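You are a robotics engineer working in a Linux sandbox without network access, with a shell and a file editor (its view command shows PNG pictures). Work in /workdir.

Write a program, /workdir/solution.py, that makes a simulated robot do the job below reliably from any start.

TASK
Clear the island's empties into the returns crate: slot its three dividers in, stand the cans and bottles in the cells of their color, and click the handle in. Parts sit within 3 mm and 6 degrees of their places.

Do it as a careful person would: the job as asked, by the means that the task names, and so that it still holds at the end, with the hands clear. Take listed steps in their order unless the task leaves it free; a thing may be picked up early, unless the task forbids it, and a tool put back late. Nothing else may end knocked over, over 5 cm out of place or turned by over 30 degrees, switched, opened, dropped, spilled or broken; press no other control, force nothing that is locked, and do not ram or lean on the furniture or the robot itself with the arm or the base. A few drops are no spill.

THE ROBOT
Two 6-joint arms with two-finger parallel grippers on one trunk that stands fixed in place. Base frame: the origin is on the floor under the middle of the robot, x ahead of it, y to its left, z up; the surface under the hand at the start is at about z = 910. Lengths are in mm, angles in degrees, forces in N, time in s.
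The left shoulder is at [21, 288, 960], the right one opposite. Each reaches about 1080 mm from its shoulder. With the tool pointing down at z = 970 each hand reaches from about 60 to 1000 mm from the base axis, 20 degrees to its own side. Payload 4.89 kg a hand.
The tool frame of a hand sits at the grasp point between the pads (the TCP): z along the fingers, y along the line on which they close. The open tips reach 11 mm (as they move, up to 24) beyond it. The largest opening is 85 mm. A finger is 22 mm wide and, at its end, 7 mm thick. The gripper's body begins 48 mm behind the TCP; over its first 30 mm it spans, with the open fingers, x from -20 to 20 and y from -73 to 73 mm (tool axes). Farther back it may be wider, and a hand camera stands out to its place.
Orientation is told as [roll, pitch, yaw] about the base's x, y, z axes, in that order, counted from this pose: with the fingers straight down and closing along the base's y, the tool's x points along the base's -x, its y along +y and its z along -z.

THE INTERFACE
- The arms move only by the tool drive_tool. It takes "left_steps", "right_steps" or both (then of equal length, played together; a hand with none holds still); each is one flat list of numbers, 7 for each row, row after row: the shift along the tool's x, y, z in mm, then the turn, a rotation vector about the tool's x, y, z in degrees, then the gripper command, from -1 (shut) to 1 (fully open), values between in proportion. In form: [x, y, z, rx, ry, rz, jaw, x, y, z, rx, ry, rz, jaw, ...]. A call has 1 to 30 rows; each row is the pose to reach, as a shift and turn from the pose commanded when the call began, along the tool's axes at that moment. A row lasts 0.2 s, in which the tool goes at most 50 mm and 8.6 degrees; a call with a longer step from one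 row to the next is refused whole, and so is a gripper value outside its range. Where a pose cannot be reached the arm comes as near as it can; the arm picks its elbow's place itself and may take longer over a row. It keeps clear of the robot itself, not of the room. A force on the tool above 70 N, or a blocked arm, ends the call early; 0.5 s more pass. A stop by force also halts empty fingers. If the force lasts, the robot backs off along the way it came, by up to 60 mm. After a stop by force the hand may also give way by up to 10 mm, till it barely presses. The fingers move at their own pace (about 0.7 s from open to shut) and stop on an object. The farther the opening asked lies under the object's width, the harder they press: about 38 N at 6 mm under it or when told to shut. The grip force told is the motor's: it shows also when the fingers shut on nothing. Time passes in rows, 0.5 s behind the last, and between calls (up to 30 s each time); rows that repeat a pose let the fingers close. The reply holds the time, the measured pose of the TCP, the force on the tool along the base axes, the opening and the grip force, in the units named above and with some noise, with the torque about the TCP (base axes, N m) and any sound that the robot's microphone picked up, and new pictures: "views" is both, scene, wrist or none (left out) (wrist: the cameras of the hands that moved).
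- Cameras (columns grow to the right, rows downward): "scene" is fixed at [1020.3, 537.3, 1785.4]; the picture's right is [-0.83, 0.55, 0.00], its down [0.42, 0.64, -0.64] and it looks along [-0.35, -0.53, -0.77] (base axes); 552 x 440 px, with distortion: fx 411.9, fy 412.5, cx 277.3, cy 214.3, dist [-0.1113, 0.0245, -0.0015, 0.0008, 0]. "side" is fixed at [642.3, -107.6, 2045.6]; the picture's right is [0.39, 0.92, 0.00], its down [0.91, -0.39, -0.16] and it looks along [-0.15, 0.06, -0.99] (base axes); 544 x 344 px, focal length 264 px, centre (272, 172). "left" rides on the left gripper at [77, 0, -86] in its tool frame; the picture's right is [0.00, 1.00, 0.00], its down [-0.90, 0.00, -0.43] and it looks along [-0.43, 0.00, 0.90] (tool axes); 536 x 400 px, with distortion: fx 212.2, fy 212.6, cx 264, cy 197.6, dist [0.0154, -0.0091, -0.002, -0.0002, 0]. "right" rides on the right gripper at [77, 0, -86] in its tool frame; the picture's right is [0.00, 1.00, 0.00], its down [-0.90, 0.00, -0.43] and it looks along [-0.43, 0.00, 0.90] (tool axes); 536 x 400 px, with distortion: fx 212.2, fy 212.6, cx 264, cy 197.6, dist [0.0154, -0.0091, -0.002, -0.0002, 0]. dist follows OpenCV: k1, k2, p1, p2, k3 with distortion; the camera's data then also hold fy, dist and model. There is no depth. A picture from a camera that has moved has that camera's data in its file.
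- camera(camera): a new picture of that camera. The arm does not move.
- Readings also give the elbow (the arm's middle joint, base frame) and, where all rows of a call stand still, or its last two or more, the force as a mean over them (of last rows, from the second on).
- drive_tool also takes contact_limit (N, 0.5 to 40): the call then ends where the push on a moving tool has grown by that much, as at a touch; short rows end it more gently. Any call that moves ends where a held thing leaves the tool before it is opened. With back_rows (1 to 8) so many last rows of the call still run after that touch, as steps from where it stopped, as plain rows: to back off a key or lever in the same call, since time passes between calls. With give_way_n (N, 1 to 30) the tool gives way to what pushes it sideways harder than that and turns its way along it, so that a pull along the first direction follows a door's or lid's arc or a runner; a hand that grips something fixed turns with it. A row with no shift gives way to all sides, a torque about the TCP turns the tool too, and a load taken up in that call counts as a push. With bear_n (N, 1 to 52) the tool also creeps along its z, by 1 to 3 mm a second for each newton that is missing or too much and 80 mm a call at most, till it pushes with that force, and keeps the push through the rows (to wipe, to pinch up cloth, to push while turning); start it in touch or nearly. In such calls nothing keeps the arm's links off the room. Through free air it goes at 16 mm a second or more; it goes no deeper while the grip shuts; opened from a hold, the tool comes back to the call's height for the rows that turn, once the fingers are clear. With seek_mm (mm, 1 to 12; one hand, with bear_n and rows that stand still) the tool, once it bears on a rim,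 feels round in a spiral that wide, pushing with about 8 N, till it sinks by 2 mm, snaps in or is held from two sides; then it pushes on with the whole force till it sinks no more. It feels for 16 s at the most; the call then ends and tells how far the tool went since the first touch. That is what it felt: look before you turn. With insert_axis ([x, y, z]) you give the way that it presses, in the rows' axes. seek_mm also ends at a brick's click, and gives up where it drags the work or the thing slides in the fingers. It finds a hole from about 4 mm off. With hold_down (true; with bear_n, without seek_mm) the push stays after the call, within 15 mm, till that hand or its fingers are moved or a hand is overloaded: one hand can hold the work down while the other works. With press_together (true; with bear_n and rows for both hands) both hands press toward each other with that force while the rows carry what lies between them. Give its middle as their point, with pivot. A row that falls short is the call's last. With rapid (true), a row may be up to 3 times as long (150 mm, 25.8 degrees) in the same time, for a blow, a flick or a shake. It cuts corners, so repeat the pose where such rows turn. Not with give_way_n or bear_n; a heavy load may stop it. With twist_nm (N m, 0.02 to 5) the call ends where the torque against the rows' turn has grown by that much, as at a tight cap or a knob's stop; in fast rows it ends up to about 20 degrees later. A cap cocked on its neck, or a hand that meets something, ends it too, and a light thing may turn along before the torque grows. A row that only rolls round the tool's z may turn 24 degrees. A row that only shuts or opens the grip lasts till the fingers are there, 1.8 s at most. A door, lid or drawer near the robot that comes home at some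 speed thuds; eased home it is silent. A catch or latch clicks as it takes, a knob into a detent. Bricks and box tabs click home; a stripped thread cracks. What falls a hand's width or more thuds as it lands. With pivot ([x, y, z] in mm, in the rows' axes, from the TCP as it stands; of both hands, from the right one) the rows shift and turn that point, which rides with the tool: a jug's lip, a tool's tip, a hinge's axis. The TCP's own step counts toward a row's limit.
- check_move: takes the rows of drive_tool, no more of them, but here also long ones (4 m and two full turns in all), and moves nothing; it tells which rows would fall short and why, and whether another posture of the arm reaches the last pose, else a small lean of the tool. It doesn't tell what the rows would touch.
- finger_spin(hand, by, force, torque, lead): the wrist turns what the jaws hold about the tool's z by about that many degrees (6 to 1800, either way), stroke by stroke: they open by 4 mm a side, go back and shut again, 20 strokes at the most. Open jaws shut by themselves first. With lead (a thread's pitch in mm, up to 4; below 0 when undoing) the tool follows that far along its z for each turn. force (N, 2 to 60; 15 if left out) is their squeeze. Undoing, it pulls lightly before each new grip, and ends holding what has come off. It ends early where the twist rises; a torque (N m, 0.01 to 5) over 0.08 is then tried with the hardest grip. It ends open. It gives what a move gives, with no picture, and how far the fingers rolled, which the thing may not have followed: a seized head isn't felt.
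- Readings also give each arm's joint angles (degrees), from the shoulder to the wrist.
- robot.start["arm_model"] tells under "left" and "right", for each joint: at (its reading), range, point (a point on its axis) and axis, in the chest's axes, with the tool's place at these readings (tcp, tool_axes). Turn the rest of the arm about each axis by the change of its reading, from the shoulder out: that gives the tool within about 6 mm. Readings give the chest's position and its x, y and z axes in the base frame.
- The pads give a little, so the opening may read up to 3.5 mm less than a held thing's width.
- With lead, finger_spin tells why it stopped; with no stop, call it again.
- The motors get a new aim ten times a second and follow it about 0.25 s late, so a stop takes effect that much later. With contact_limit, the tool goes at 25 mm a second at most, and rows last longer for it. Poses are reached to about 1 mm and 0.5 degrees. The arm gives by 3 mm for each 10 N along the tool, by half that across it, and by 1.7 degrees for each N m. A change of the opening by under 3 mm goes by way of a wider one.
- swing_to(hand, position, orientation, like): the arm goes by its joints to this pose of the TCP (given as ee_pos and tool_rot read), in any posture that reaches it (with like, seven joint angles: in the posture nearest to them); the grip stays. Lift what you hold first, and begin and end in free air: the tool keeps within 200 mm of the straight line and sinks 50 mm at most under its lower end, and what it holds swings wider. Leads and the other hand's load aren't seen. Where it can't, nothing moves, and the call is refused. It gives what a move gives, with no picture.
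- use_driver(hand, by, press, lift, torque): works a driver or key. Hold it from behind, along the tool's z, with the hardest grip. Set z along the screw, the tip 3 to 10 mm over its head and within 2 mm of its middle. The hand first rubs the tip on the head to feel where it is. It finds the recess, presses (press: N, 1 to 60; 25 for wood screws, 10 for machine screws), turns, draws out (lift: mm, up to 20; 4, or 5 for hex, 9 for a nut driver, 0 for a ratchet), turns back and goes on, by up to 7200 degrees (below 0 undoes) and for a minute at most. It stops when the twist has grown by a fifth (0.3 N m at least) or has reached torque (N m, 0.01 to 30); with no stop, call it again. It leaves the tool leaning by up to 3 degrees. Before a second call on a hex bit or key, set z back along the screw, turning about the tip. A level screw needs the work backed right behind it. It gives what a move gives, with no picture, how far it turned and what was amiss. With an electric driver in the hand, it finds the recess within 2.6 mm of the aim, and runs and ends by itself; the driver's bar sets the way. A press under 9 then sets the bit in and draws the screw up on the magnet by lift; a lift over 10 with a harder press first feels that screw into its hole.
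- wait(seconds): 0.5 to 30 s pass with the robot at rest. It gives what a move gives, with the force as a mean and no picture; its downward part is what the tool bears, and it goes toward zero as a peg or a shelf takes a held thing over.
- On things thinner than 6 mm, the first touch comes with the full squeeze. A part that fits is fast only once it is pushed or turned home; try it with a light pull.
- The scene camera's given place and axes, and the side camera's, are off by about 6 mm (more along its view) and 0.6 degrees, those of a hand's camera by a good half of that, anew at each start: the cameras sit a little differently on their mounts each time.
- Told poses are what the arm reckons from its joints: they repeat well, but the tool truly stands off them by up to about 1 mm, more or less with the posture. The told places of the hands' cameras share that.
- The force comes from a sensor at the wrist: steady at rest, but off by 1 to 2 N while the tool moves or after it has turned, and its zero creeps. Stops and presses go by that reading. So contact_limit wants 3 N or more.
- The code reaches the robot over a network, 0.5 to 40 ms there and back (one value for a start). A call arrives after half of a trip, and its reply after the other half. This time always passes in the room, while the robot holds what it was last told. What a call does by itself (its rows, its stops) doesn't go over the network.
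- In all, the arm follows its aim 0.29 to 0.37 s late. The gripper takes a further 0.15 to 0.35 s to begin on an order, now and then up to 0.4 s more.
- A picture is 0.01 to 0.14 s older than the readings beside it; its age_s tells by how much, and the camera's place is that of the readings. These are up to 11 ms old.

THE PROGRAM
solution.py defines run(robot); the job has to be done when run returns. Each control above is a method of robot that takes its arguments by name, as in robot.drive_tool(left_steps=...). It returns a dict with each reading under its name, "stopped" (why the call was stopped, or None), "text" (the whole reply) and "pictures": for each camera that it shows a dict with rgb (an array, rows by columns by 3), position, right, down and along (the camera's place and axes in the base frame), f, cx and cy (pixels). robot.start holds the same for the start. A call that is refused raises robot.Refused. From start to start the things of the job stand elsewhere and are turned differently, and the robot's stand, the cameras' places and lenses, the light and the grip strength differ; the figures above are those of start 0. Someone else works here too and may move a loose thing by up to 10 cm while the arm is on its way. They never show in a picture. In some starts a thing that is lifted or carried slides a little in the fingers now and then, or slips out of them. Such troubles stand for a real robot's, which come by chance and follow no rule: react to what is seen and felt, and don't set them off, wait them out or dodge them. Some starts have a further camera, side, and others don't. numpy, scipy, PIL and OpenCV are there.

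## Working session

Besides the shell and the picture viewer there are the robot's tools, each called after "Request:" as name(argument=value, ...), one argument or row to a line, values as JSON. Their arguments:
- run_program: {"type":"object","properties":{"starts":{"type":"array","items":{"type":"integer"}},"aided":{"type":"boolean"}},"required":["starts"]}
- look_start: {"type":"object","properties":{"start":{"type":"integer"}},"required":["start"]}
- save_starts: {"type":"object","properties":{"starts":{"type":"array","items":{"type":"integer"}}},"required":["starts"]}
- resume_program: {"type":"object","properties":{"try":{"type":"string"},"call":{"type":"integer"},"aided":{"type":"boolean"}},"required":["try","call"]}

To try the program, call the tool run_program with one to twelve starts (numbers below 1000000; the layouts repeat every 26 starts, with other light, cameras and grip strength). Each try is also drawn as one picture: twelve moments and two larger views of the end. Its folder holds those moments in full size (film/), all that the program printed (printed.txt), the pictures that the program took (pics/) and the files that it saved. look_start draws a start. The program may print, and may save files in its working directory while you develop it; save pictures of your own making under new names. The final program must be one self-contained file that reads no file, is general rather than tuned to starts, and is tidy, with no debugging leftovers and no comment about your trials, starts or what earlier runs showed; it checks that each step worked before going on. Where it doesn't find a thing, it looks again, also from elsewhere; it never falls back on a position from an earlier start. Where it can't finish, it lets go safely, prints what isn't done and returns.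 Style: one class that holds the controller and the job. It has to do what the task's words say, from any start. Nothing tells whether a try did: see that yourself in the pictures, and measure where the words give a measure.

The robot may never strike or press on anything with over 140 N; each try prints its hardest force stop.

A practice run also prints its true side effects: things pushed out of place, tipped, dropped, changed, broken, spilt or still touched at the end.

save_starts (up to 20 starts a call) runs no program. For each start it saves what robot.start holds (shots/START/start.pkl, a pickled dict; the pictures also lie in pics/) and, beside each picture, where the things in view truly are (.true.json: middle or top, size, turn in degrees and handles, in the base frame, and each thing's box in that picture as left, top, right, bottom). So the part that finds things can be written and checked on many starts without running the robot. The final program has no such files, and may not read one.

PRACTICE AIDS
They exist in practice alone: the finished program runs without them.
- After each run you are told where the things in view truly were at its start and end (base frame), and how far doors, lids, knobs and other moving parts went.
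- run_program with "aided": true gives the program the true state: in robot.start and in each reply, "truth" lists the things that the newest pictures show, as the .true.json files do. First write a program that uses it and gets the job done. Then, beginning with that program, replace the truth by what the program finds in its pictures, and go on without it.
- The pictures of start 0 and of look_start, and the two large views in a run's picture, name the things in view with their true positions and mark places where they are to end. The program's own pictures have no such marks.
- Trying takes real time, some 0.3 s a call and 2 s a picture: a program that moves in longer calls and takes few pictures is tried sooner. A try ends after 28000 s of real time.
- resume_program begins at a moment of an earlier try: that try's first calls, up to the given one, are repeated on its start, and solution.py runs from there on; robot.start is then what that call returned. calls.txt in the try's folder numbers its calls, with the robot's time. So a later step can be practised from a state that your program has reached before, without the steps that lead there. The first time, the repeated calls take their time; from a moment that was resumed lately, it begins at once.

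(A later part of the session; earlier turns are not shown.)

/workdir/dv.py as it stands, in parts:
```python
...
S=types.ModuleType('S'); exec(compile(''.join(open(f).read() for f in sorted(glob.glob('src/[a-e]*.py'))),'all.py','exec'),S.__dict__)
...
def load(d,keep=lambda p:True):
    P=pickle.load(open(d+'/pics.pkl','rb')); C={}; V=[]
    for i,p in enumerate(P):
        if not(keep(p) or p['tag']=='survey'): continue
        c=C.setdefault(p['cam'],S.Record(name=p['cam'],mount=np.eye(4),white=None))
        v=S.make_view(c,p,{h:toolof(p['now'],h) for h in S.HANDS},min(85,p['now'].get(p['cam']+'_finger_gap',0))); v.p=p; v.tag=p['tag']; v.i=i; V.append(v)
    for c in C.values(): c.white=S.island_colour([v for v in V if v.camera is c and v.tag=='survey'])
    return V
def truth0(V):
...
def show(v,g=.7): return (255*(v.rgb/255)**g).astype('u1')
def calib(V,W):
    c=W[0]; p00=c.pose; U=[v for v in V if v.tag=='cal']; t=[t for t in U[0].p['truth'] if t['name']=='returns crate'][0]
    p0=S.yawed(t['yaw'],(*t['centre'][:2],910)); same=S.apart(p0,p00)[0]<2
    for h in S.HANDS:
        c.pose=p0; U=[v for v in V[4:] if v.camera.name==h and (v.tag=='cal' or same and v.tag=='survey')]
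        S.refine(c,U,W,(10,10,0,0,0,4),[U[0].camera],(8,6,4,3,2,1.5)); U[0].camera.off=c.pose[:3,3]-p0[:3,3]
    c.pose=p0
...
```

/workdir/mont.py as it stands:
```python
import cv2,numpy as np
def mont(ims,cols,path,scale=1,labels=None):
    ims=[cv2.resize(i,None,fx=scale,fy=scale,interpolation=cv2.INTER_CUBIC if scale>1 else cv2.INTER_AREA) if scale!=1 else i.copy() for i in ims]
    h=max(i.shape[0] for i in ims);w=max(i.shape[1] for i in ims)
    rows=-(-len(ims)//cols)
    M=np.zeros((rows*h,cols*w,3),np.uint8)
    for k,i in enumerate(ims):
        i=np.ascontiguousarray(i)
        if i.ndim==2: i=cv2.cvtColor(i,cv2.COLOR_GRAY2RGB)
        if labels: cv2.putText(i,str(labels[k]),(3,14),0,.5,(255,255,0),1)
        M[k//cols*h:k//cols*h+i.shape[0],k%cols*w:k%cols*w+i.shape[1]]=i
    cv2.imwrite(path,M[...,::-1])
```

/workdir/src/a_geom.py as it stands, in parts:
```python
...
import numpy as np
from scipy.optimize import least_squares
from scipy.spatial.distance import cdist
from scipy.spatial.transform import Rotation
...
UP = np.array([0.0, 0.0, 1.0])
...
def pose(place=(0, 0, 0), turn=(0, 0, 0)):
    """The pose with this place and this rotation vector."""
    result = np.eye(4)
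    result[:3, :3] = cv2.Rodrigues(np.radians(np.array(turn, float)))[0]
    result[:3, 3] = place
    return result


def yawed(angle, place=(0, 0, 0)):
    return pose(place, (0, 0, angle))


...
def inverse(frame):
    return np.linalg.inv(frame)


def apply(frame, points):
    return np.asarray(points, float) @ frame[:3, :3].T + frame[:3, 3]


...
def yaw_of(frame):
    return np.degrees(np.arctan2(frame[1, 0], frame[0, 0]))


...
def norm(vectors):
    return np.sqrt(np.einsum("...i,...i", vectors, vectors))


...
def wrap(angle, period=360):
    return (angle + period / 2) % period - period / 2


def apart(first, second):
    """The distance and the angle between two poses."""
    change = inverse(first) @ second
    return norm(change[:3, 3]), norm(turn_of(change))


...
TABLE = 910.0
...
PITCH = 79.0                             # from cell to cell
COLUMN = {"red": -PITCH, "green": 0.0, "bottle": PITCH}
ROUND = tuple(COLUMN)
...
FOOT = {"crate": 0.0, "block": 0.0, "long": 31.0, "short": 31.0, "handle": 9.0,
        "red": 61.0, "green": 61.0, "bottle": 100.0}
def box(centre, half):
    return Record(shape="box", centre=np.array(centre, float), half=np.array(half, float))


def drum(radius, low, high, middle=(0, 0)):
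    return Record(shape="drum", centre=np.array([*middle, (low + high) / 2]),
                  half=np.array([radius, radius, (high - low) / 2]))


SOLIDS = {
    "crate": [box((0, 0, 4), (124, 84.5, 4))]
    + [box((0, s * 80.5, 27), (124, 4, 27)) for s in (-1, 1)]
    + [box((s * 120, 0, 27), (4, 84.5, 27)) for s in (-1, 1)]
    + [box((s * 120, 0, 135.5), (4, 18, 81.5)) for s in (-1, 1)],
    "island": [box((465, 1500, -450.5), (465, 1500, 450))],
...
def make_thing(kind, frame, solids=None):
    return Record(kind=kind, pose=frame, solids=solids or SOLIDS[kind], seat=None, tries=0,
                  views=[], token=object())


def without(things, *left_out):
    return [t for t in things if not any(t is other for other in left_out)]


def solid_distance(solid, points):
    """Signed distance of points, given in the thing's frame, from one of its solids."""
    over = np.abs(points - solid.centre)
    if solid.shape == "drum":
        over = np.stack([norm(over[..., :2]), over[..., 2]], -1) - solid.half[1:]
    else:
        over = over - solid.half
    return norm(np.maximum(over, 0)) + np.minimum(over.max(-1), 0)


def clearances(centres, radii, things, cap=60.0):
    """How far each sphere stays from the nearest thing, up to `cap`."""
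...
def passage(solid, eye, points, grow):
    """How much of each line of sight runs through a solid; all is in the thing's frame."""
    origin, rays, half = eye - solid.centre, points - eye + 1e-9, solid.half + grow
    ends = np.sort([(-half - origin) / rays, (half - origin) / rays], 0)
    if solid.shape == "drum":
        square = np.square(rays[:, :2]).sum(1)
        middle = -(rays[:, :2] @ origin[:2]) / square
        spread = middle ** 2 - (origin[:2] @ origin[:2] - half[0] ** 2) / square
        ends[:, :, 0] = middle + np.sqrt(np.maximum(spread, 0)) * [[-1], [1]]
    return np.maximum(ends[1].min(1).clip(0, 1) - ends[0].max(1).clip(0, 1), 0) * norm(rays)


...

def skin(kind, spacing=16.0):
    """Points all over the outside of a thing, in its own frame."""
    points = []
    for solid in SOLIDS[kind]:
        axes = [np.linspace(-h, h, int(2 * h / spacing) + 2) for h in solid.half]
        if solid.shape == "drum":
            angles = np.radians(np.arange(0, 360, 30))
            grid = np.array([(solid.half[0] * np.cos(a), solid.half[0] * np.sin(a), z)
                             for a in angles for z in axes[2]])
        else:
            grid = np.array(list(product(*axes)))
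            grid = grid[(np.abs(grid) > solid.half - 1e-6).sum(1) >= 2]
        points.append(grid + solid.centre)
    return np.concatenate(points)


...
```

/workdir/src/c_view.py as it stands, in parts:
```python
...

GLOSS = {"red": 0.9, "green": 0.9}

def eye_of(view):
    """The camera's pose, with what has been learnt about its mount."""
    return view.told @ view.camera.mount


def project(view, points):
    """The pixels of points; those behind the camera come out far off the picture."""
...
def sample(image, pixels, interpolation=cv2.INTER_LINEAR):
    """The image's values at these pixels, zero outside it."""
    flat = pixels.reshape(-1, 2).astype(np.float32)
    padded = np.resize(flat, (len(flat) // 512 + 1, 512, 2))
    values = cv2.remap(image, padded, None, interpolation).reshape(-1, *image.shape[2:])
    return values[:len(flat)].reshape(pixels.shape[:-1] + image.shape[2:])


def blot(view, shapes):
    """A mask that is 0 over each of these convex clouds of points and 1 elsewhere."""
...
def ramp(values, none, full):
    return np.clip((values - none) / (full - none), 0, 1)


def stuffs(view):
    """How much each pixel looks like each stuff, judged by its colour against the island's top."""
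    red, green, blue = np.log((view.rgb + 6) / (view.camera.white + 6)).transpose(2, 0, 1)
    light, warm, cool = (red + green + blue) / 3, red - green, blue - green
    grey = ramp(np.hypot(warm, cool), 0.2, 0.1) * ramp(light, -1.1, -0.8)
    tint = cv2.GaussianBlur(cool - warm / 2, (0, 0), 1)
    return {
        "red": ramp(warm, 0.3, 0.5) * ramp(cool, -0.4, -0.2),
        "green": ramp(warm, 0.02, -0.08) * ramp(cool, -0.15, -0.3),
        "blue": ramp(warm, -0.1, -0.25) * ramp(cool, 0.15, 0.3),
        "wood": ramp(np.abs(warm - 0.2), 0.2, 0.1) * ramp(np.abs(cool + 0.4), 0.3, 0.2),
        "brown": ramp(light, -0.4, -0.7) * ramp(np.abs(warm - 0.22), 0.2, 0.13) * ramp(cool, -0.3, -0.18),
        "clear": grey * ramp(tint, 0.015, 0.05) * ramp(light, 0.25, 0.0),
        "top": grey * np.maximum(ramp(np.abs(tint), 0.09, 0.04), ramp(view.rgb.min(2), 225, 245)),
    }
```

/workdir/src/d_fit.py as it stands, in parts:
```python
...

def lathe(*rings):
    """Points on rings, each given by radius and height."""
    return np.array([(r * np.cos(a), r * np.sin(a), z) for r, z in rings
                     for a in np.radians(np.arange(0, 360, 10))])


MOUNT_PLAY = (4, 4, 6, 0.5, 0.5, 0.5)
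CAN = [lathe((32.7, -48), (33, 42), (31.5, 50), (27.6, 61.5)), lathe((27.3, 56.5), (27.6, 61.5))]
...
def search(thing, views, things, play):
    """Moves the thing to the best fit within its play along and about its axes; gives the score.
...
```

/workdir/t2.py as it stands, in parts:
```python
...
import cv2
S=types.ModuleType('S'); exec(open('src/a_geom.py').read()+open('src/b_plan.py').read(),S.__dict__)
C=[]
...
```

View /workdir/v/a.png

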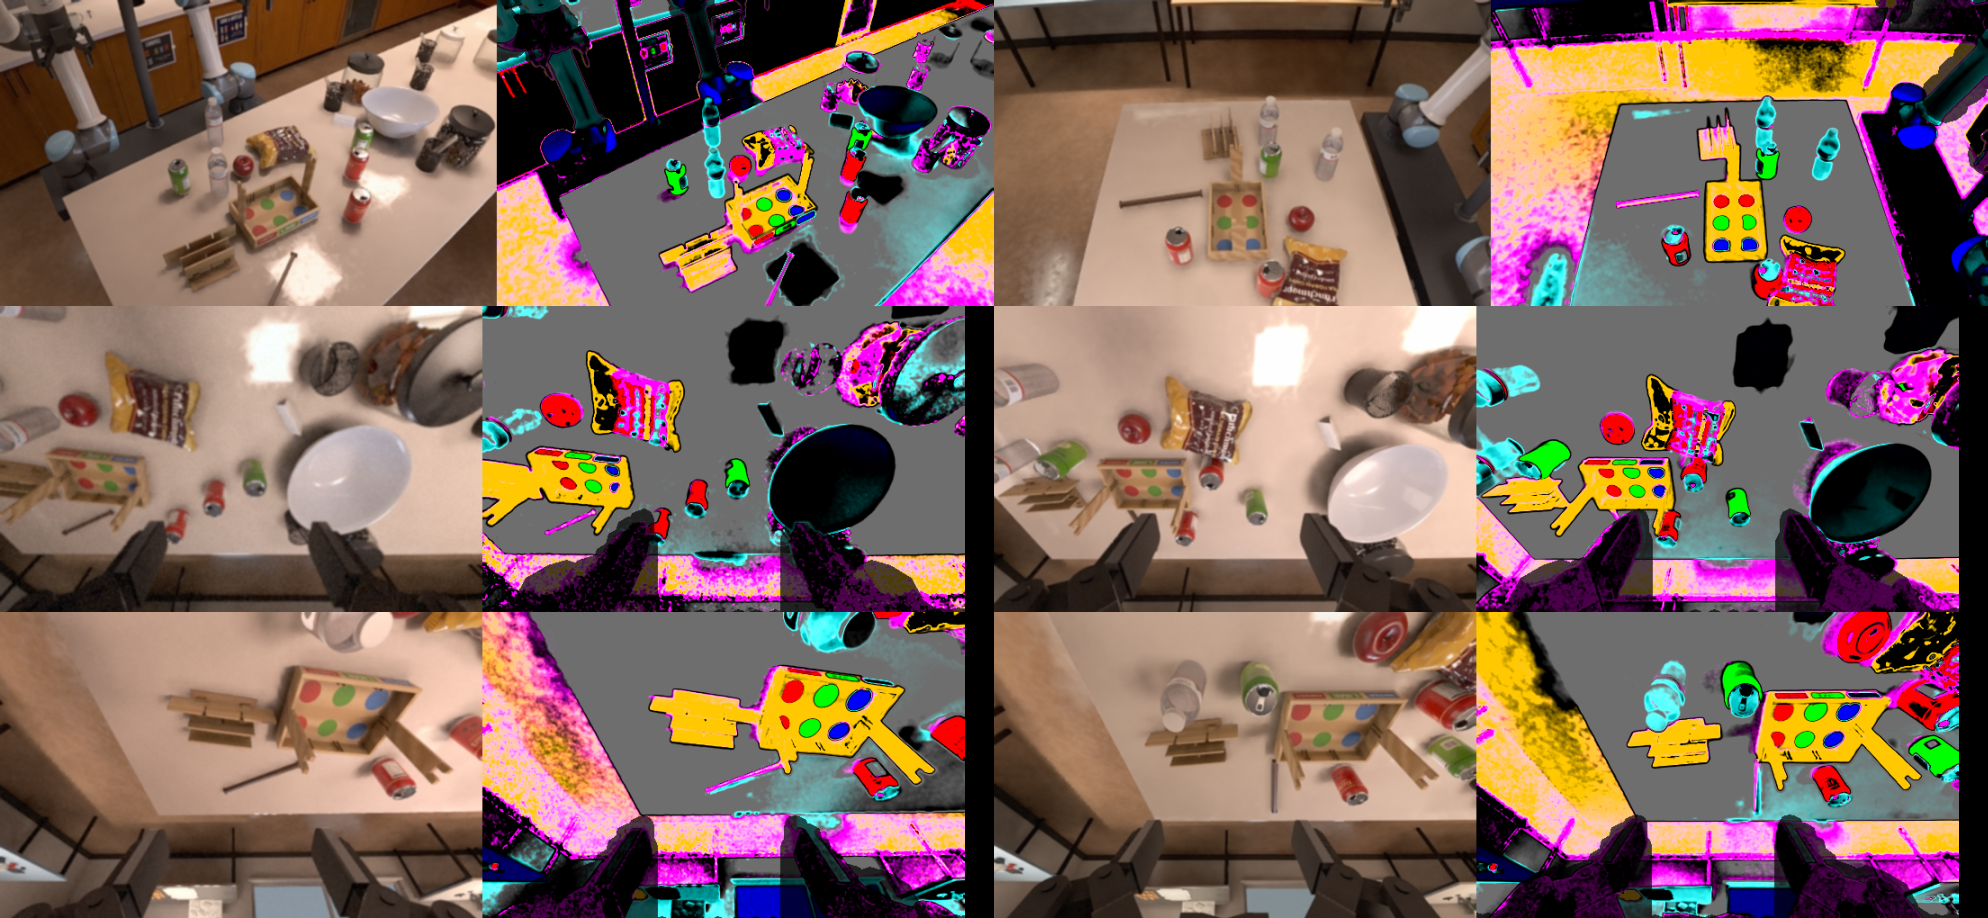

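```bash
cd /workdir && python - <<'E'
s=open('src/c_view.py').read()
a=s.index('def stuffs')
s=s[:a]+'''def stuffs(view):
    """How much each pixel looks like each of STUFFS, judged by its colour against the island's top."""
    red, green, blue = np.log((view.rgb + 6) / (view.camera.white + 6)).transpose(2, 0, 1)
    light, warm, cool = (red + green + blue) / 3, red - green, blue - green
    grey = ramp(np.hypot(warm, cool), 0.2, 0.1) * ramp(light, -1.1, -0.8)
    tint = cv2.GaussianBlur(cool - warm / 2, (0, 0), 1)
    local_tint = cv2.medianBlur(np.uint8(255 * ramp(tint, -0.25, 0.25)), 71) / 510 - 0.25
    return np.float32(np.dstack([
        ramp(warm, 0.3, 0.5) * ramp(cool, -0.4, -0.2),
        ramp(warm, 0.02, -0.08) * ramp(cool, -0.15, -0.3),
        ramp(warm, -0.1, -0.25) * ramp(cool, 0.15, 0.3),
        ramp(np.abs(warm - 0.2), 0.2, 0.1) * ramp(np.abs(cool + 0.4), 0.3, 0.2),
        ramp(light, -0.35, -0.6) * ramp(np.abs(warm - 0.2), 0.24, 0.14) * ramp(cool, -0.3, -0.18),
        grey * ramp(tint - local_tint, 0.015, 0.05) * ramp(light, 0.25, 0.0),
        np.maximum(grey * ramp(np.abs(tint), 0.1, 0.06), ramp(view.rgb.min(2), 215, 240))]))
'''
s=s.replace('GLOSS = {','STUFFS = ("red", "green", "blue", "wood", "brown", "clear", "top")\nGLOSS = {')
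open('src/c_view.py','w').write(s)
s=open('src/a_geom.py').read()
a=s.index('def skin('); b=s.index('# -----',a)
s=s[:a]+'''def skin(solid, spacing=16.0):
    """Points along the edges of a box or all round a drum."""
    axes = [np.linspace(-h, h, int(2 * h / spacing) + 2) for h in solid.half]
    if solid.shape == "drum":
        return solid.centre + lathe(*[(solid.half[0], z) for z in axes[2]])[::3]
    grid = np.array(list(product(*axes)))
    return solid.centre + grid[(np.abs(grid) > solid.half - 1e-6).sum(1) >= 2]


SKIN = {kind: np.concatenate([skin(solid) for solid in SOLIDS[kind]])
        for kind in SOLIDS if kind != "island"}

'''+s[b:]
f=open('src/d_fit.py').read(); a=f.index('def lathe'); b=f.index('MOUNT_PLAY')
s=s.replace('SOLIDS = {',f[a:b]+'SOLIDS = {',1)
open('src/d_fit.py','w').write(f[:a]+f[b:])
open('src/a_geom.py','w').write(s)
E
cat > src/d_look.py <<'E'


# ----------------------------------------------------------------- finding things by colour

CELL = 5.0
GRID = np.stack(np.meshgrid(np.arange(100, 1300, CELL), np.arange(-700, 1100, CELL), TABLE,
                            indexing="ij"), -1)[:, :, 0]
LEVELS = (8, 35, 65, 95, 125, 155, 190, 230, 270, 310)
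SLOTS = (("long", 46.0), ("short", 11.0), ("short", -24.0))  # across the block
RACK = SOLIDS["block"] + [box((0, y, 39), SOLIDS[kind][0].half) for kind, y in SLOTS]


def probes(weight, stuff, levels, places):
    """Where round a thing a stuff has to show (or, with a negative weight, must not)."""
    pairs = list(product(levels, places))
    return [(weight / len(pairs), STUFFS.index(stuff), LEVELS.index(z), place[:2]) for z, place in pairs]


CORE, AROUND = lathe((15, 0))[::9], lathe((50, 0))[::4]
PATTERNS = {
    "crate": [probe for colour, x in zip(STUFFS, COLUMN.values()) for s in (-1, 1)
              for probe in probes(1 / 6, colour, [8], CORE + (x, s * PITCH / 2, 0))],
    "block": probes(0.5, "wood", (35, 65), product((-60, 0, 60), (46, 11, -24)))
    + probes(0.3, "wood", (35, 65), product((-105, -90, 90, 105), [46]))
    + probes(0.2, "wood", [8], product((-65, 0, 65), (-58, 58)))
    + probes(-0.4, "wood", (35, 65), product((-100, 100), (-40, -24, 0)))
    + probes(-0.4, "wood", [65], product((-100, -50, 0, 50, 100), (-50, 70))),
    "bottle": probes(1, "clear", LEVELS[1:6], CORE) + probes(-0.7, "clear", (125, 155), AROUND),
    "handle": probes(1, "brown", [8], product(range(-125, 126, 25), [0]))
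    + probes(-0.8, "brown", [8], product(range(-120, 121, 40), (-22, 22)))
    + probes(-0.2, "brown", [8], product((-150, 150), [0])),
    **{colour: probes(1, colour, (35, 65, 95), CORE) + probes(-0.5, colour, [65], AROUND)
       + probes(-0.5, "top", [125], CORE) for colour in ("red", "green")},
}


def scan(views, things, levels=LEVELS):
    """For each stuff, level and place, the share of the views that show that stuff there.

    A view doesn't count where it shows the robot, one of the things, or the room beyond the island.
    """
    total, count = 0.0, 0.2
    for view in views:
        known = [apply(t.pose, skin(s)) for t in things if t.kind != "island" for s in t.solids]
        counts = view.free * cv2.erode(blot(view, known), np.ones((5, 5)))
        for island in (t for t in things if t.kind == "island"):
            top = island.solids[0].half * np.mgrid[0:2:30j, 0:2:90j, 0:1].reshape(3, -1).T
            counts *= 1 - blot(view, [apply(island.pose, top)])
        pixels = project(view, GRID + np.multiply.outer(levels, UP)[:, None, None])
        total += sample(stuffs(view) * counts[..., None], pixels)
        count += sample(counts, pixels)
    return Record(shares=np.moveaxis(total, -1, 0) / count, count=count)


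def find_island(views):
    """The island, by the near and the right edge of its top."""
    top = scan(views, [], [0]).shares[STUFFS.index("top"), 0] > 0.5
    ahead, left = ((top.mean(axis) > 0.35).argmax() for axis in (1, 0))
    return make_thing("island", pose(GRID[ahead, left] - (CELL, CELL, 0)))


def likely_poses(kind, found, count=6):
    """The poses at which the colours of a scan are most like those of such a thing."""
    headings = [0] if kind in ROUND else range(0, 180 if kind == "handle" else 360, 4)
    scores = np.zeros((len(headings), *GRID.shape[:2]), np.float32)
    for score, heading in zip(scores, headings):
        for weight, stuff, level, place in PATTERNS[kind]:
            cells = np.round(yawed(heading)[:2, :2] @ place / CELL).astype(int)
            score += weight * np.roll(found.shares[stuff, level], -cells, (0, 1))
    best, poses = scores.max(0), []
    while len(poses) < count and best.max() > 0.12:
        i, j = np.unravel_index(best.argmax(), best.shape)
        poses.append(yawed(headings[scores[:, i, j].argmax()], GRID[i, j] + FOOT[kind] * UP))
        found.debug.append(best[i, j])
        best[norm(GRID - GRID[i, j]) < 50] = 0
    return poses


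def find_clutter(found):
    """Drums that cover whatever stands in a scan, since no view shows the island through it."""
    filled = (found.shares[STUFFS.index("top")] < 0.17) & (found.count > 1.5)
    heights = np.where(filled[1:].any(0), np.array(LEVELS)[filled[1:].sum(0)] + 20, 0)
    return heights
E
cat > m7.py <<'E'
from dv import *
I=[]
for d in eval(sys.argv[1]):
    V=load(d,lambda p:False); W=truth0(V); U=[v for v in V if v.i>=len(V)-(8 if len(V)==12 else 7)]; t0=time.time()
    isl=S.find_island(U); ap=[t for t in W if t.kind=='apple'][0]; out=[d[9:],(isl.pose[:2,3]-ap.pose[:2,3]+(291,595)).round()]
    K=[isl]
    for kinds in(['crate'],['block','red','green'],['bottle','handle']):
        f=S.scan(U,K)
        for k in kinds:
            f.debug=[]; P=S.likely_poses(k,f,4); T=[t for t in W if t.kind==k]; o=k[:2]+':'
            for p,q in zip(P,f.debug):
                t=min(T,key=lambda t:S.apart(t.pose,p)[0]); e=S.norm(t.pose[:2,3]-p[:2,3])
                o+=' %d'%(100*q)+('(%d%s)'%(e,'' if k in S.ROUND else ',%d'%S.wrap(S.yaw_of(p)-S.yaw_of(t.pose),180 if k=='handle' else 360)) if e<30 else '')
            out.append(o)
        K+=[t for t in W if t.kind in kinds or 'block' in kinds and t.kind in S.DIVIDERS]
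    print(*out,'%.0fs'%(time.time()-t0))
    f=S.scan(U,K); h=S.find_clutter(f); im=cv2.applyColorMap((h*.75).astype('u1'),cv2.COLORMAP_TURBO)[...,::-1].copy()
    for t in K[1:]:
        for p in S.apply(t.pose,S.SKIN[t.kind]): im[int(round((p[0]-100)/5)),int(round((p[1]+700)/5))]=255
    I.append(im)
mont(I[:9],3,sys.argv[2],1.7)
E
export OMP_NUM_THREADS=1; (python m7.py RUNS[::2] v/a.png > o0.txt &  python m7.py RUNS[1::2] v/b.png > o1.txt; wait); cat o0.txt o1.txt
```

```text
start0 [-5.  4.] cr: 75(4,2) 40 37 28 bl: 55(5,2) 43 43 41 re: 55(10) 39(18) 31 gr: 35(12) 33(6) bo: 53(12) 48(3) 40 36 ha: 66 63 63 57 4s
start19 [-5. -2.] cr: 57(3,3) 34 26 23 bl: 58(6,-1) 46 44 40 re: 46(7) 38 37(11) 15 gr: 44(16) 40(3) bo: 64 59(7) 59 57(2) ha: 52 49 44 43 3s
start23 [-5. -2.] cr: 72(2,-1) 37 35 29 bl: 67(6,0) 50 40 39 re: 54(6) 52(8) 46 15 gr: 69(23) 48(4) bo: 56(10) 50(12) 48 43 ha: 81 74 68(5,-1) 65 3s
start8 [-5. -1.] cr: 66(2,-2) 36 30 27 bl: 54(5,0) 41 40 38 re: 45 44(13) 34(8) 16 gr: 57(8) 55(11) bo: 59(9) 54(3) 52 37 ha: 71 70(6,0) 68 63 3s
start10 [-15.  -1.] cr: 65(8,2) 37 28 27 bl: 65(3,0) 49 46 43 re: 63 52(15) 51(10) gr: 53(19) 43(8) bo: 60(6) 51(7) 41 31 ha: 70 57 52 52 3s
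start15 [-5. -1.] cr: 70(6,-1) 37 32 27 bl: 58(2,-2) 45 43 38 re: 52 49(23) 44(11) gr: 50(3) 41(8) bo: 62 49(8) 43(3) 34 ha: 77 66(8,-2) 64 62 3s
start20 [-5. -1.] cr: 77(6,1) 41 35 32 bl: 52(2,1) 40 38 35 re: 61 43(9) 43(19) gr: 47(12) 42(21) 16 bo: 62(4) 52(11) 37 35 ha: 65 65 59 58 3s
start34 [-5.  4.] cr: 71(3,-2) 38 34 29 bl: 53(9,0) 41 39 38 re: 49 31(20) 19(5) 17 gr: 48(12) 39(7) bo: 55(8) 50(10) 44 38 ha: 63(12,0) 52 48 46 3s
start48 [-5.  3.] cr: 70(3,-2) 36 34 27 bl: 50(4,0) 45 42 38 re: 55 41(14) 37(4) gr: 53(21) 39(22) bo: 46(18) 44(16) 41 34 ha: 63 60 59 57 3s
start68 [-10.  -2.] cr: 74(2,1) 39 37 29 bl: 72(3,-1) 50 47 45 re: 62 55(18) 35(8) 19 gr: 44(10) 39(13) bo: 52(9) 46(6) 44 40 ha: 70 63(2,3) 62 61 3s
start14 [-30.   4.] cr: 60(2,2) 33 26 26 bl: 54(10,0) 41 40 37 re: 59(16) 47 34(12) gr: 43(17) 38(6) bo: 51 46 45 44(9) ha: 72 61 56 54 4s
start22 [-5.  3.] cr: 72(3,2) 37 35 27 bl: 61(4,0) 49 47 43 re: 49(8) 48 42(6) 16 gr: 52(16) 52(6) bo: 71(5) 57(7) 38 38 ha: 77 64 62 57 3s
start42 [-10.   4.] cr: 67(2,1) 33 33 26 bl: 70(7,-1) 48 45 44 re: 62(12) 49(7) 39 gr: 49(11) 44(15) bo: 60(5) 47 46(6) 40 ha: 80(5,-1) 65 65 62 3s
start9 [-10.  -1.] cr: 67(3,3) 35 34 26 bl: 50(11,1) 38 38 33 re: 55(15) 49(21) 46 gr: 49(15) 38(10) bo: 63(3) 57(10) 33 24 ha: 88(9,0) 63 63 61 3s
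start13 [-10.   4.] cr: 70(1,0) 37 34 31 bl: 62(3,-1) 46 40 38 re: 67(11) 60 45(1) 17 gr: 64(24) 45(25) bo: 59(8) 48(8) 43 37 ha: 80(5,0) 62 60 57 3s
start2 [-10.  -1.] cr: 72(5,2) 38 36 31 bl: 60(2,2) 45 37 37 re: 59 49(12) 32(18) gr: 55(10) 48(13) 15 bo: 55 54(7) 53(2) 41 ha: 81(3,-1) 59 58 57 3s
start24 [-5. -6.] cr: 73(4,-2) 38 37 34 bl: 61(2,1) 41 41 38 re: 66(14) 56 53(13) 12 gr: 65(18) 43(10) bo: 65(10) 61(15) 34 32 ha: 75 66 62 60 3s
start35 [-5.  4.] cr: 68(4,3) 35 34 25 bl: 55(6,1) 37 37 36 re: 51 49(1) 45(16) 28 gr: 50(5) 39(12) bo: 52(6) 51(8) 44 32 ha: 74 71(9,0) 68 66 3s
start49 [-15.   4.] cr: 73(1,-1) 38 36 30 bl: 70(4,0) 55 46 43 re: 57 53(20) 48(11) gr: 62(13) 53(7) 19 bo: 65 55(7) 47(3) 37 ha: 72(3,-1) 64 62 60 3s
```

View /workdir/v/a.png

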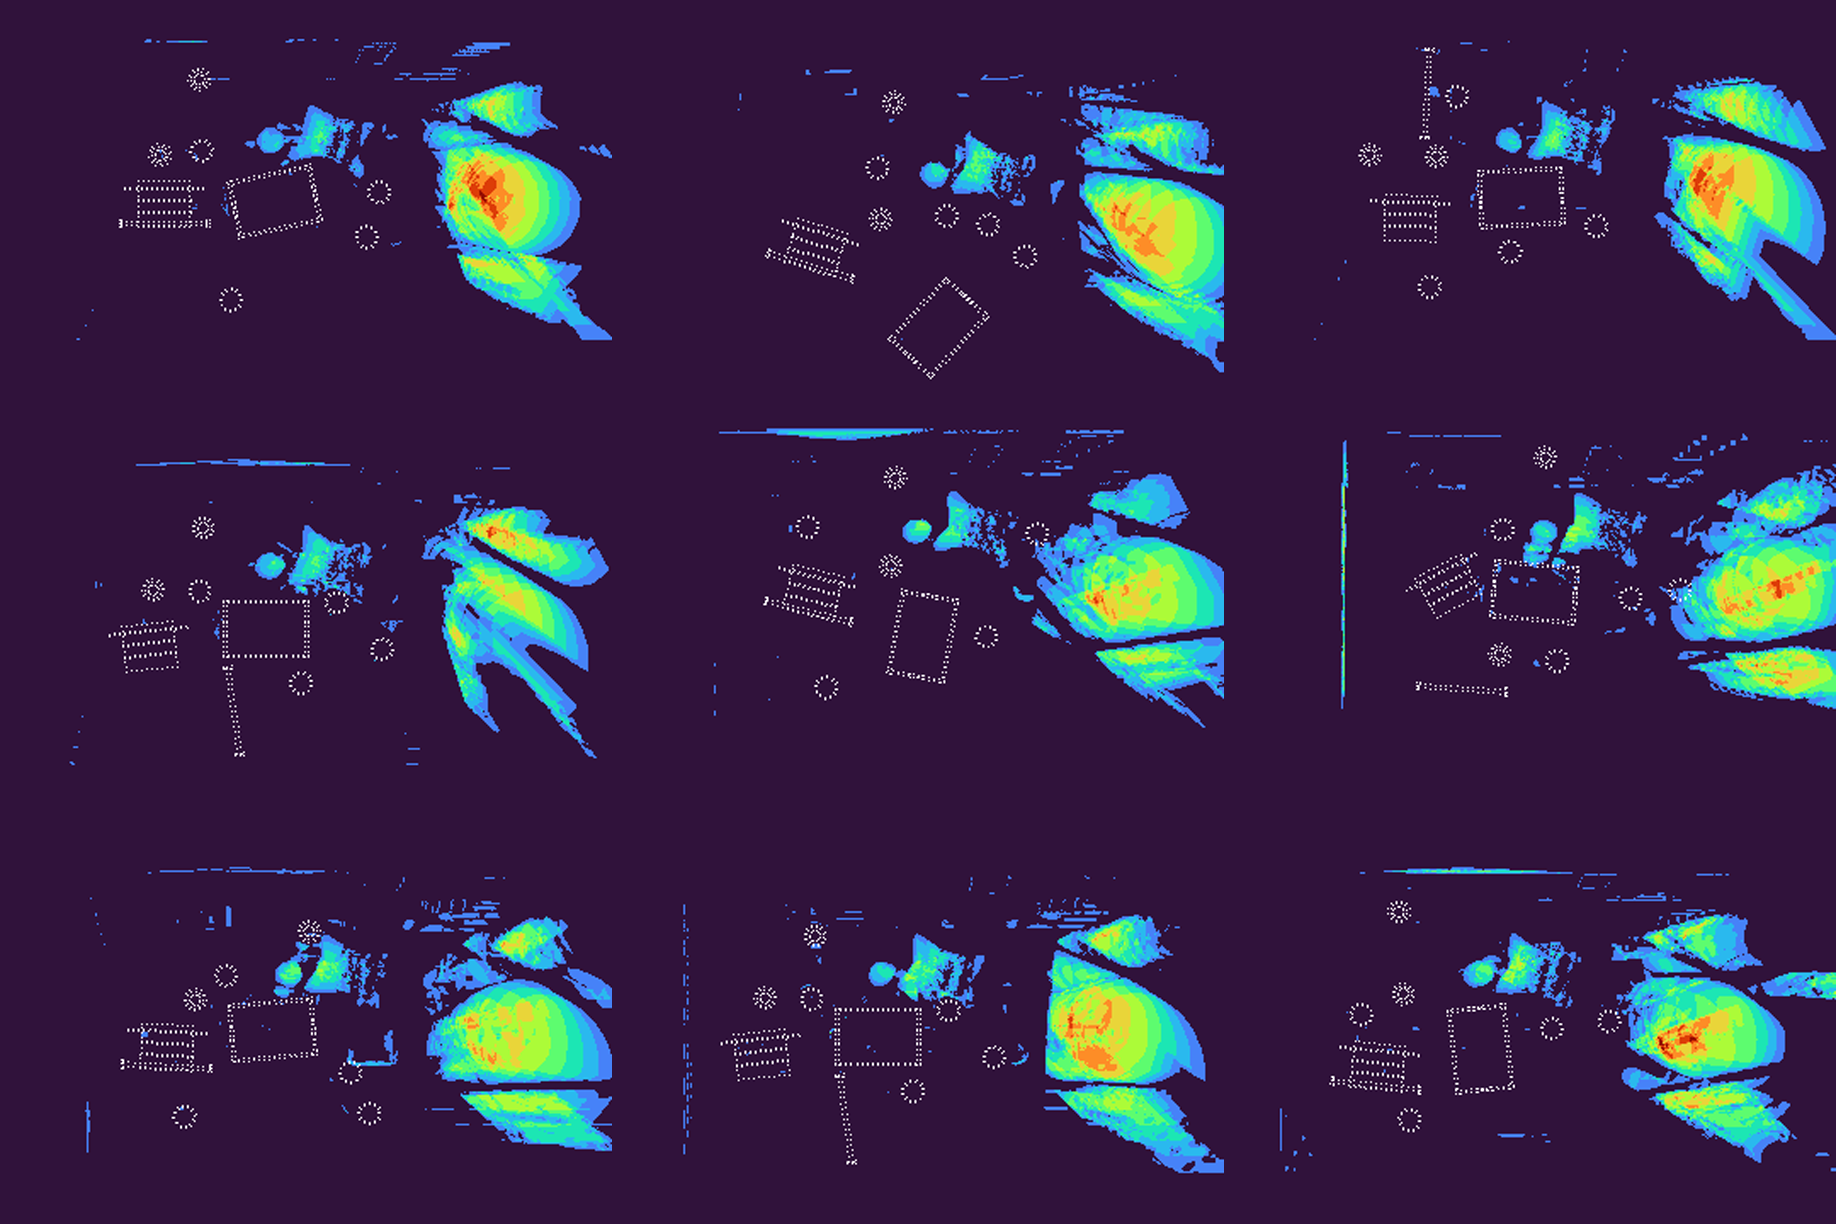

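```bash
cd /workdir && python - <<'E'
s=open('src/a_geom.py').read()
s=s.replace("from scipy.optimize import least_squares\n","from scipy import ndimage\n")
s=s.replace('def lathe','''def relief(heights):
    """A solid that rises to these heights on a grid of 10 mm."""
    empty = np.arange(0, 400, 10) >= heights[..., None]
    return Record(shape="relief", centre=np.zeros(3), half=10.0 * np.array(empty.shape),
                  distances=ndimage.distance_transform_edt(empty, 10) - 7)


def lathe''')
s=s.replace('''    over = np.abs(points - solid.centre)
''','''    if solid.shape == "relief":
        return ndimage.map_coordinates(solid.distances, points.T / 10, order=1, mode="nearest").T
    over = np.abs(points - solid.centre)
''')
s=s.replace('''    origin, rays, half =''','''    if solid.shape == "relief":
        return (solid_distance(solid, np.linspace(points, eye, 25)) < -5).sum(0)
    origin, rays, half =''')
open('src/a_geom.py','w').write(s)

s=open('src/d_look.py').read()
a=s.index('    "handle": probes'); b=s.index('def scan')
s=s[:a]+'''    "handle": probes(0.5, "brown", [8], BAR) + probes(-0.6, "top", [8], BAR)
    + probes(-0.5, "brown", [8], BESIDE) + probes(0.5, "top", [8], BESIDE),
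    **{colour: probes(0.8, colour, (35, 65), CORE) + probes(-0.5, colour, [65], AROUND)
       + probes(-1, "top", (8, 65, 95, 125), 1.5 * CORE) + probes(0.3, "top", [95], AROUND)
       for colour in ("red", "green")},
}


'''+s[b:]
s=s.replace('PATTERNS = {','''BAR = list(product(range(-125, 126, 25), [0]))
BESIDE = [*product(range(-120, 121, 60), (-22, 22)), *product((-160, -145, 145, 160), [0])]
PATTERNS = {''')
s=s.replace('''        counts = view.free * cv2.erode(blot(view, known), np.ones((5, 5)))
''','''        counts = view.free * blot(view, known)
''').replace('''        pixels = project(view, GRID +''','''        counts = cv2.erode(counts, np.ones((5, 5)))
        pixels = project(view, GRID +''').replace('if t.kind != "island" for s in t.solids','if t.kind in SKIN for s in t.solids')
s=s.replace("np.mgrid[0:2:30j, 0:2:90j, 0:1]","np.mgrid[0.03:1.98:30j, 0.01:2:90j, 0:1]")
s=s.replace('''    ahead, left = ((top.mean(axis) > 0.35).argmax() for axis in (1, 0))
    return make_thing("island", pose(GRID[ahead, left] - (CELL, CELL, 0)))''','''    ahead, left = ((share > 0.6 * share.max()).argmax() for share in (top.mean(1), top.mean(0)))
    return make_thing("island", pose(GRID[ahead, left] - (CELL, CELL, 0)))''')
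a=s.index('def find_clutter')
s=s[:a]+'''def find_clutter(found):
    """Whatever else stands in a scan: hardly a view shows the island through it."""
    filled = (found.shares[STUFFS.index("top")] < 0.2) & (found.count > 1.5)
    filled = ndimage.uniform_filter(np.float32(filled[1:]), (1, 5, 5)) > 0.5
    heights = filled.any(0) * (np.array(LEVELS)[filled.sum(0)] + 15)
    return make_thing("clutter", pose(GRID[0, 0]), [relief(heights[::2, ::2])])


def best_views(thing, views):
    """The few views that show the most of the thing."""
    def size(view):
        seen = sample(view.free, project(view, apply(thing.pose, SKIN[thing.kind]))).mean()
        return seen ** 2 * view.focal[0] / max(apart(view.told, thing.pose)[0], 400)

    return sorted(views, key=size)[-4:]


def confirm(kind, frames, views, things, count):
    """Of things of this kind near these poses, the best few whose edges really show."""
    tried = [make_thing(kind, frame, RACK if kind == "block" else None) for frame in frames]
    scores = [search(thing, best_views(thing, views), things, PLAY[kind]) for thing in tried]
    found = []
    for k in np.argsort(scores)[::-1]:
        others = [t for t in things + found if t.kind in SKIN and t.kind != "block"]
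        if scores[k] > SURE and clearances(tried[k].pose[None, :3, 3], 0.0, others)[0] > 5:
            found.append(make_thing(kind, tried[k].pose))
            found[-1].score = scores[k]
    LOG.append((kind, [round(t.score * 100) for t in found], round(100 * max([s for s in scores if s <= SURE] + [0]))))
    return found[:count]
LOG = []


def align(view, crate, things):
    """Corrects the place of a fixed camera by where it shows the crate."""
    shown = make_thing("crate", crate.pose)
    if search(shown, [view], without(things, crate), (24, 24, 0, 0, 0, 2)) > SURE:
        view.camera.mount = inverse(view.told) @ crate.pose @ inverse(shown.pose) @ eye_of(view)
'''
s=s.replace("        found.debug.append(best[i, j])\n","")
open('src/d_look.py','w').write(s)
s=open('src/d_fit.py').read()
s=s.replace('MOUNT_PLAY =','''SURE = 0.33                              # the edge score from which a thing counts as seen
PLAY = {kind: (24, 24, 0, 0, 0, 0) if kind in ROUND else (16, 10, 0, 0, 0, 5) for kind in SKIN}
MOUNT_PLAY =''',1)
open('src/d_fit.py','w').write(s)
s=open('src/c_view.py').read()
s=s.replace('''        np.maximum(grey * ramp(np.abs(tint), 0.1, 0.06), ramp(view.rgb.min(2), 215, 240))]))''','''        cv2.morphologyEx(top, cv2.MORPH_OPEN, np.ones((4, 4)))]))''')
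s=s.replace('''    return np.float32(np.dstack([''','''    top = np.maximum(grey * ramp(np.abs(tint), 0.1, 0.06), ramp(view.rgb.min(2), 215, 240))
    return np.float32(np.dstack([''').replace("np.ones((4, 4))","np.ones((5, 5))")
open('src/c_view.py','w').write(s)
E
cat > m7.py <<'E'
from dv import *
I=[]
for d in eval(sys.argv[1]):
    V=load(d,lambda p:p['tag']=='cal'); W=truth0(V); calib(V,W); W=truth0(V); U=V[4 if len(V)==18 else 3:]; t0=time.time()
    if 'start19' in d or len(sys.argv)>3: U=U[:-6]
    isl=S.find_island([v for v in U if v.tag=='survey']); ap=[t for t in W if t.kind=='apple'][0]; out=[d[9:],(isl.pose[:2,3]-ap.pose[:2,3]+(291,595)).round()]
    K=[isl]
    for kinds in(['crate'],['block','long','short','red','green'],['bottle','handle']):
        f=S.scan(U,K)
        for k in kinds:
            P=S.likely_poses(k,f,5 if k in S.LOOSE else 2) if k in S.PATTERNS else []
            B=[t for t in K if t.kind=='block']
            if k in S.DIVIDERS: P+=[b.pose@S.pose((0,y,39)) for b in B for kk,y in S.SLOTS if kk==k]
            if k=='handle': P+=[b.pose@S.pose((0,-57,17)) for b in B]
            T=[t for t in W if t.kind==k]; F=S.confirm(k,P,U,K,len(T)); K+=F
            E=[min(S.apart(t.pose,p.pose)[0] for p in F) if F else 99 for t in T]
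            out.append('%s%s/%d'%(k[:2],*S.LOG[-1][1:])+' e%d'%max(E)+'!!!'*int(max(E)>6))
            if k=='crate':
                for v in U:
                    if v.tool is None: S.align(v,F[0],K)
    print(*out,'%.0fs'%(time.time()-t0))
    f=S.scan(U,K); h=(S.find_clutter(f).solids[0].distances<0).sum(2).repeat(2,0).repeat(2,1)*10; im=cv2.applyColorMap((h*.75).astype('u1'),cv2.COLORMAP_TURBO)[...,::-1].copy()
    for t in K[1:]:
        for p in S.apply(t.pose,S.SKIN[t.kind]): im[int(round((p[0]-100)/5)),int(round((p[1]+700)/5))]=255
    I.append(im)
mont(I[:9],3,sys.argv[2],1.5)
E
export OMP_NUM_THREADS=1; (python m7.py RUNS[::2] v/a.png > o0.txt &  python m7.py RUNS[1::2] v/b.png > o1.txt; wait); cat o0.txt o1.txt
```

```text
start0 [-5.  4.] cr[76]/14 e0 bl[68]/22 e1 lo[61]/0 e1 sh[69, 67]/0 e1 re[76, 66]/22 e1 gr[75, 73]/8 e0 bo[65, 63]/14 e0 ha[58]/30 e0 18s
start19 [ 0. -7.] cr[51]/11 e10!!! bl[50]/6 e6!!! lo[43]/0 e7!!! sh[61, 45]/0 e5 re[62, 62]/17 e8!!! gr[63, 58]/23 e7!!! bo[61, 51]/12 e8!!! ha[45]/31 e6!!! 16s
start23 [-5.  3.] cr[73]/14 e0 bl[68]/24 e0 lo[58]/0 e0 sh[67, 63]/0 e0 re[79, 72]/26 e1 gr[77, 69]/18 e1 bo[66, 63]/9 e1 ha[71]/30 e1 19s
start8 [-5.  4.] cr[73]/12 e1 bl[68]/5 e1 lo[59]/0 e1 sh[67, 64]/0 e1 re[79, 77, 72]/21 e0 gr[78, 70]/9 e1 bo[69, 67]/11 e1 ha[73]/26 e1 18s
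start10 [-10.   4.] cr[75]/12 e1 bl[67]/24 e1 lo[63]/0 e0 sh[72, 70]/0 e0 re[82, 77, 75]/20 e475!!! gr[75, 71]/11 e477!!! bo[72, 62]/9 e0 ha[64, 47]/5 e0 19s
start15 [-5. -1.] cr[76]/14 e0 bl[71]/22 e0 lo[62]/0 e1 sh[77, 70]/0 e1 re[83, 78]/23 e1 gr[78, 64]/22 e3 bo[70, 67]/13 e1 ha[67]/14 e0 18s
start20 [0. 4.] cr[74]/15 e1 bl[65]/11 e1 lo[63]/0 e1 sh[74, 61]/0 e1 re[79, 70, 69]/26 e544!!! gr[78, 66]/11 e462!!! bo[70, 62]/27 e1 ha[58]/28 e0 18s
start34 [0. 4.] cr[74]/16 e0 bl[70]/14 e0 lo[62]/0 e1 sh[73, 69]/0 e0 re[81, 79]/21 e1 gr[78, 76]/0 e2 bo[69, 64]/15 e0 ha[76]/25 e0 17s
start48 [-5.  3.] cr[75]/15 e0 bl[62]/20 e0 lo[56]/0 e0 sh[69, 60]/0 e0 re[78, 70]/19 e1 gr[67, 64]/7 e1 bo[59, 55]/15 e0 ha[53]/29 e2 18s
start68 [-5.  3.] cr[76]/17 e0 bl[70]/26 e0 lo[59]/0 e1 sh[74, 64]/0 e0 re[82, 74]/18 e1 gr[75, 67]/32 e1 bo[68, 66]/9 e0 ha[75]/15 e0 17s
start14 [-5. -1.] cr[73]/17 e1 bl[70]/25 e1 lo[61]/0 e1 sh[71, 65]/0 e1 re[75, 71, 71]/21 e2 gr[74, 71]/16 e2 bo[73, 69]/9 e1 ha[57]/31 e1 17s
start22 [-5.  3.] cr[75]/15 e1 bl[66]/20 e1 lo[59]/0 e1 sh[71, 58]/0 e2 re[77, 75]/23 e1 gr[75, 70]/26 e2 bo[76, 64]/14 e2 ha[53, 51]/22 e0 18s
start42 [-5.  4.] cr[68]/15 e0 bl[64]/19 e2 lo[53]/0 e1 sh[67, 62]/0 e1 re[76, 67]/23 e1 gr[67, 65]/13 e1 bo[61, 61]/13 e2 ha[69]/8 e0 18s
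start9 [-5.  4.] cr[78]/15 e0 bl[65]/14 e0 lo[57]/0 e1 sh[66, 60]/0 e0 re[81, 73]/15 e1 gr[78, 76]/30 e0 bo[68, 65]/15 e0 ha[73]/20 e1 19s
start13 [-5.  4.] cr[76]/19 e0 bl[64, 33]/0 e1 lo[55]/0 e1 sh[67, 66]/0 e1 re[82, 74]/23 e2 gr[76, 60]/6 e0 bo[62, 48]/16 e0 ha[65]/28 e1 18s
start2 [-5.  4.] cr[75]/15 e1 bl[67]/24 e0 lo[56]/0 e0 sh[69, 68]/0 e0 re[81, 71, 55]/24 e116!!! gr[68, 65]/4 e419!!! bo[58, 50]/15 e0 ha[66]/31 e0 18s
start24 [-5. -1.] cr[73]/16 e1 bl[61]/23 e1 lo[55]/0 e0 sh[66, 60]/0 e1 re[76, 71]/22 e2 gr[70, 64]/13 e1 bo[62, 60]/14 e1 ha[59]/20 e0 18s
start35 [0. 4.] cr[75]/14 e0 bl[66]/30 e1 lo[56]/0 e1 sh[67, 63]/0 e1 re[79, 73]/19 e1 gr[77, 76]/13 e1 bo[75, 69]/5 e1 ha[70]/30 e1 18s
start49 [-10.   4.] cr[72]/16 e0 bl[69]/26 e1 lo[57]/0 e1 sh[66, 65]/0 e1 re[80, 73]/22 e1 gr[80, 77]/17 e0 bo[60, 60]/19 e1 ha[66, 52]/13 e0 19s
```

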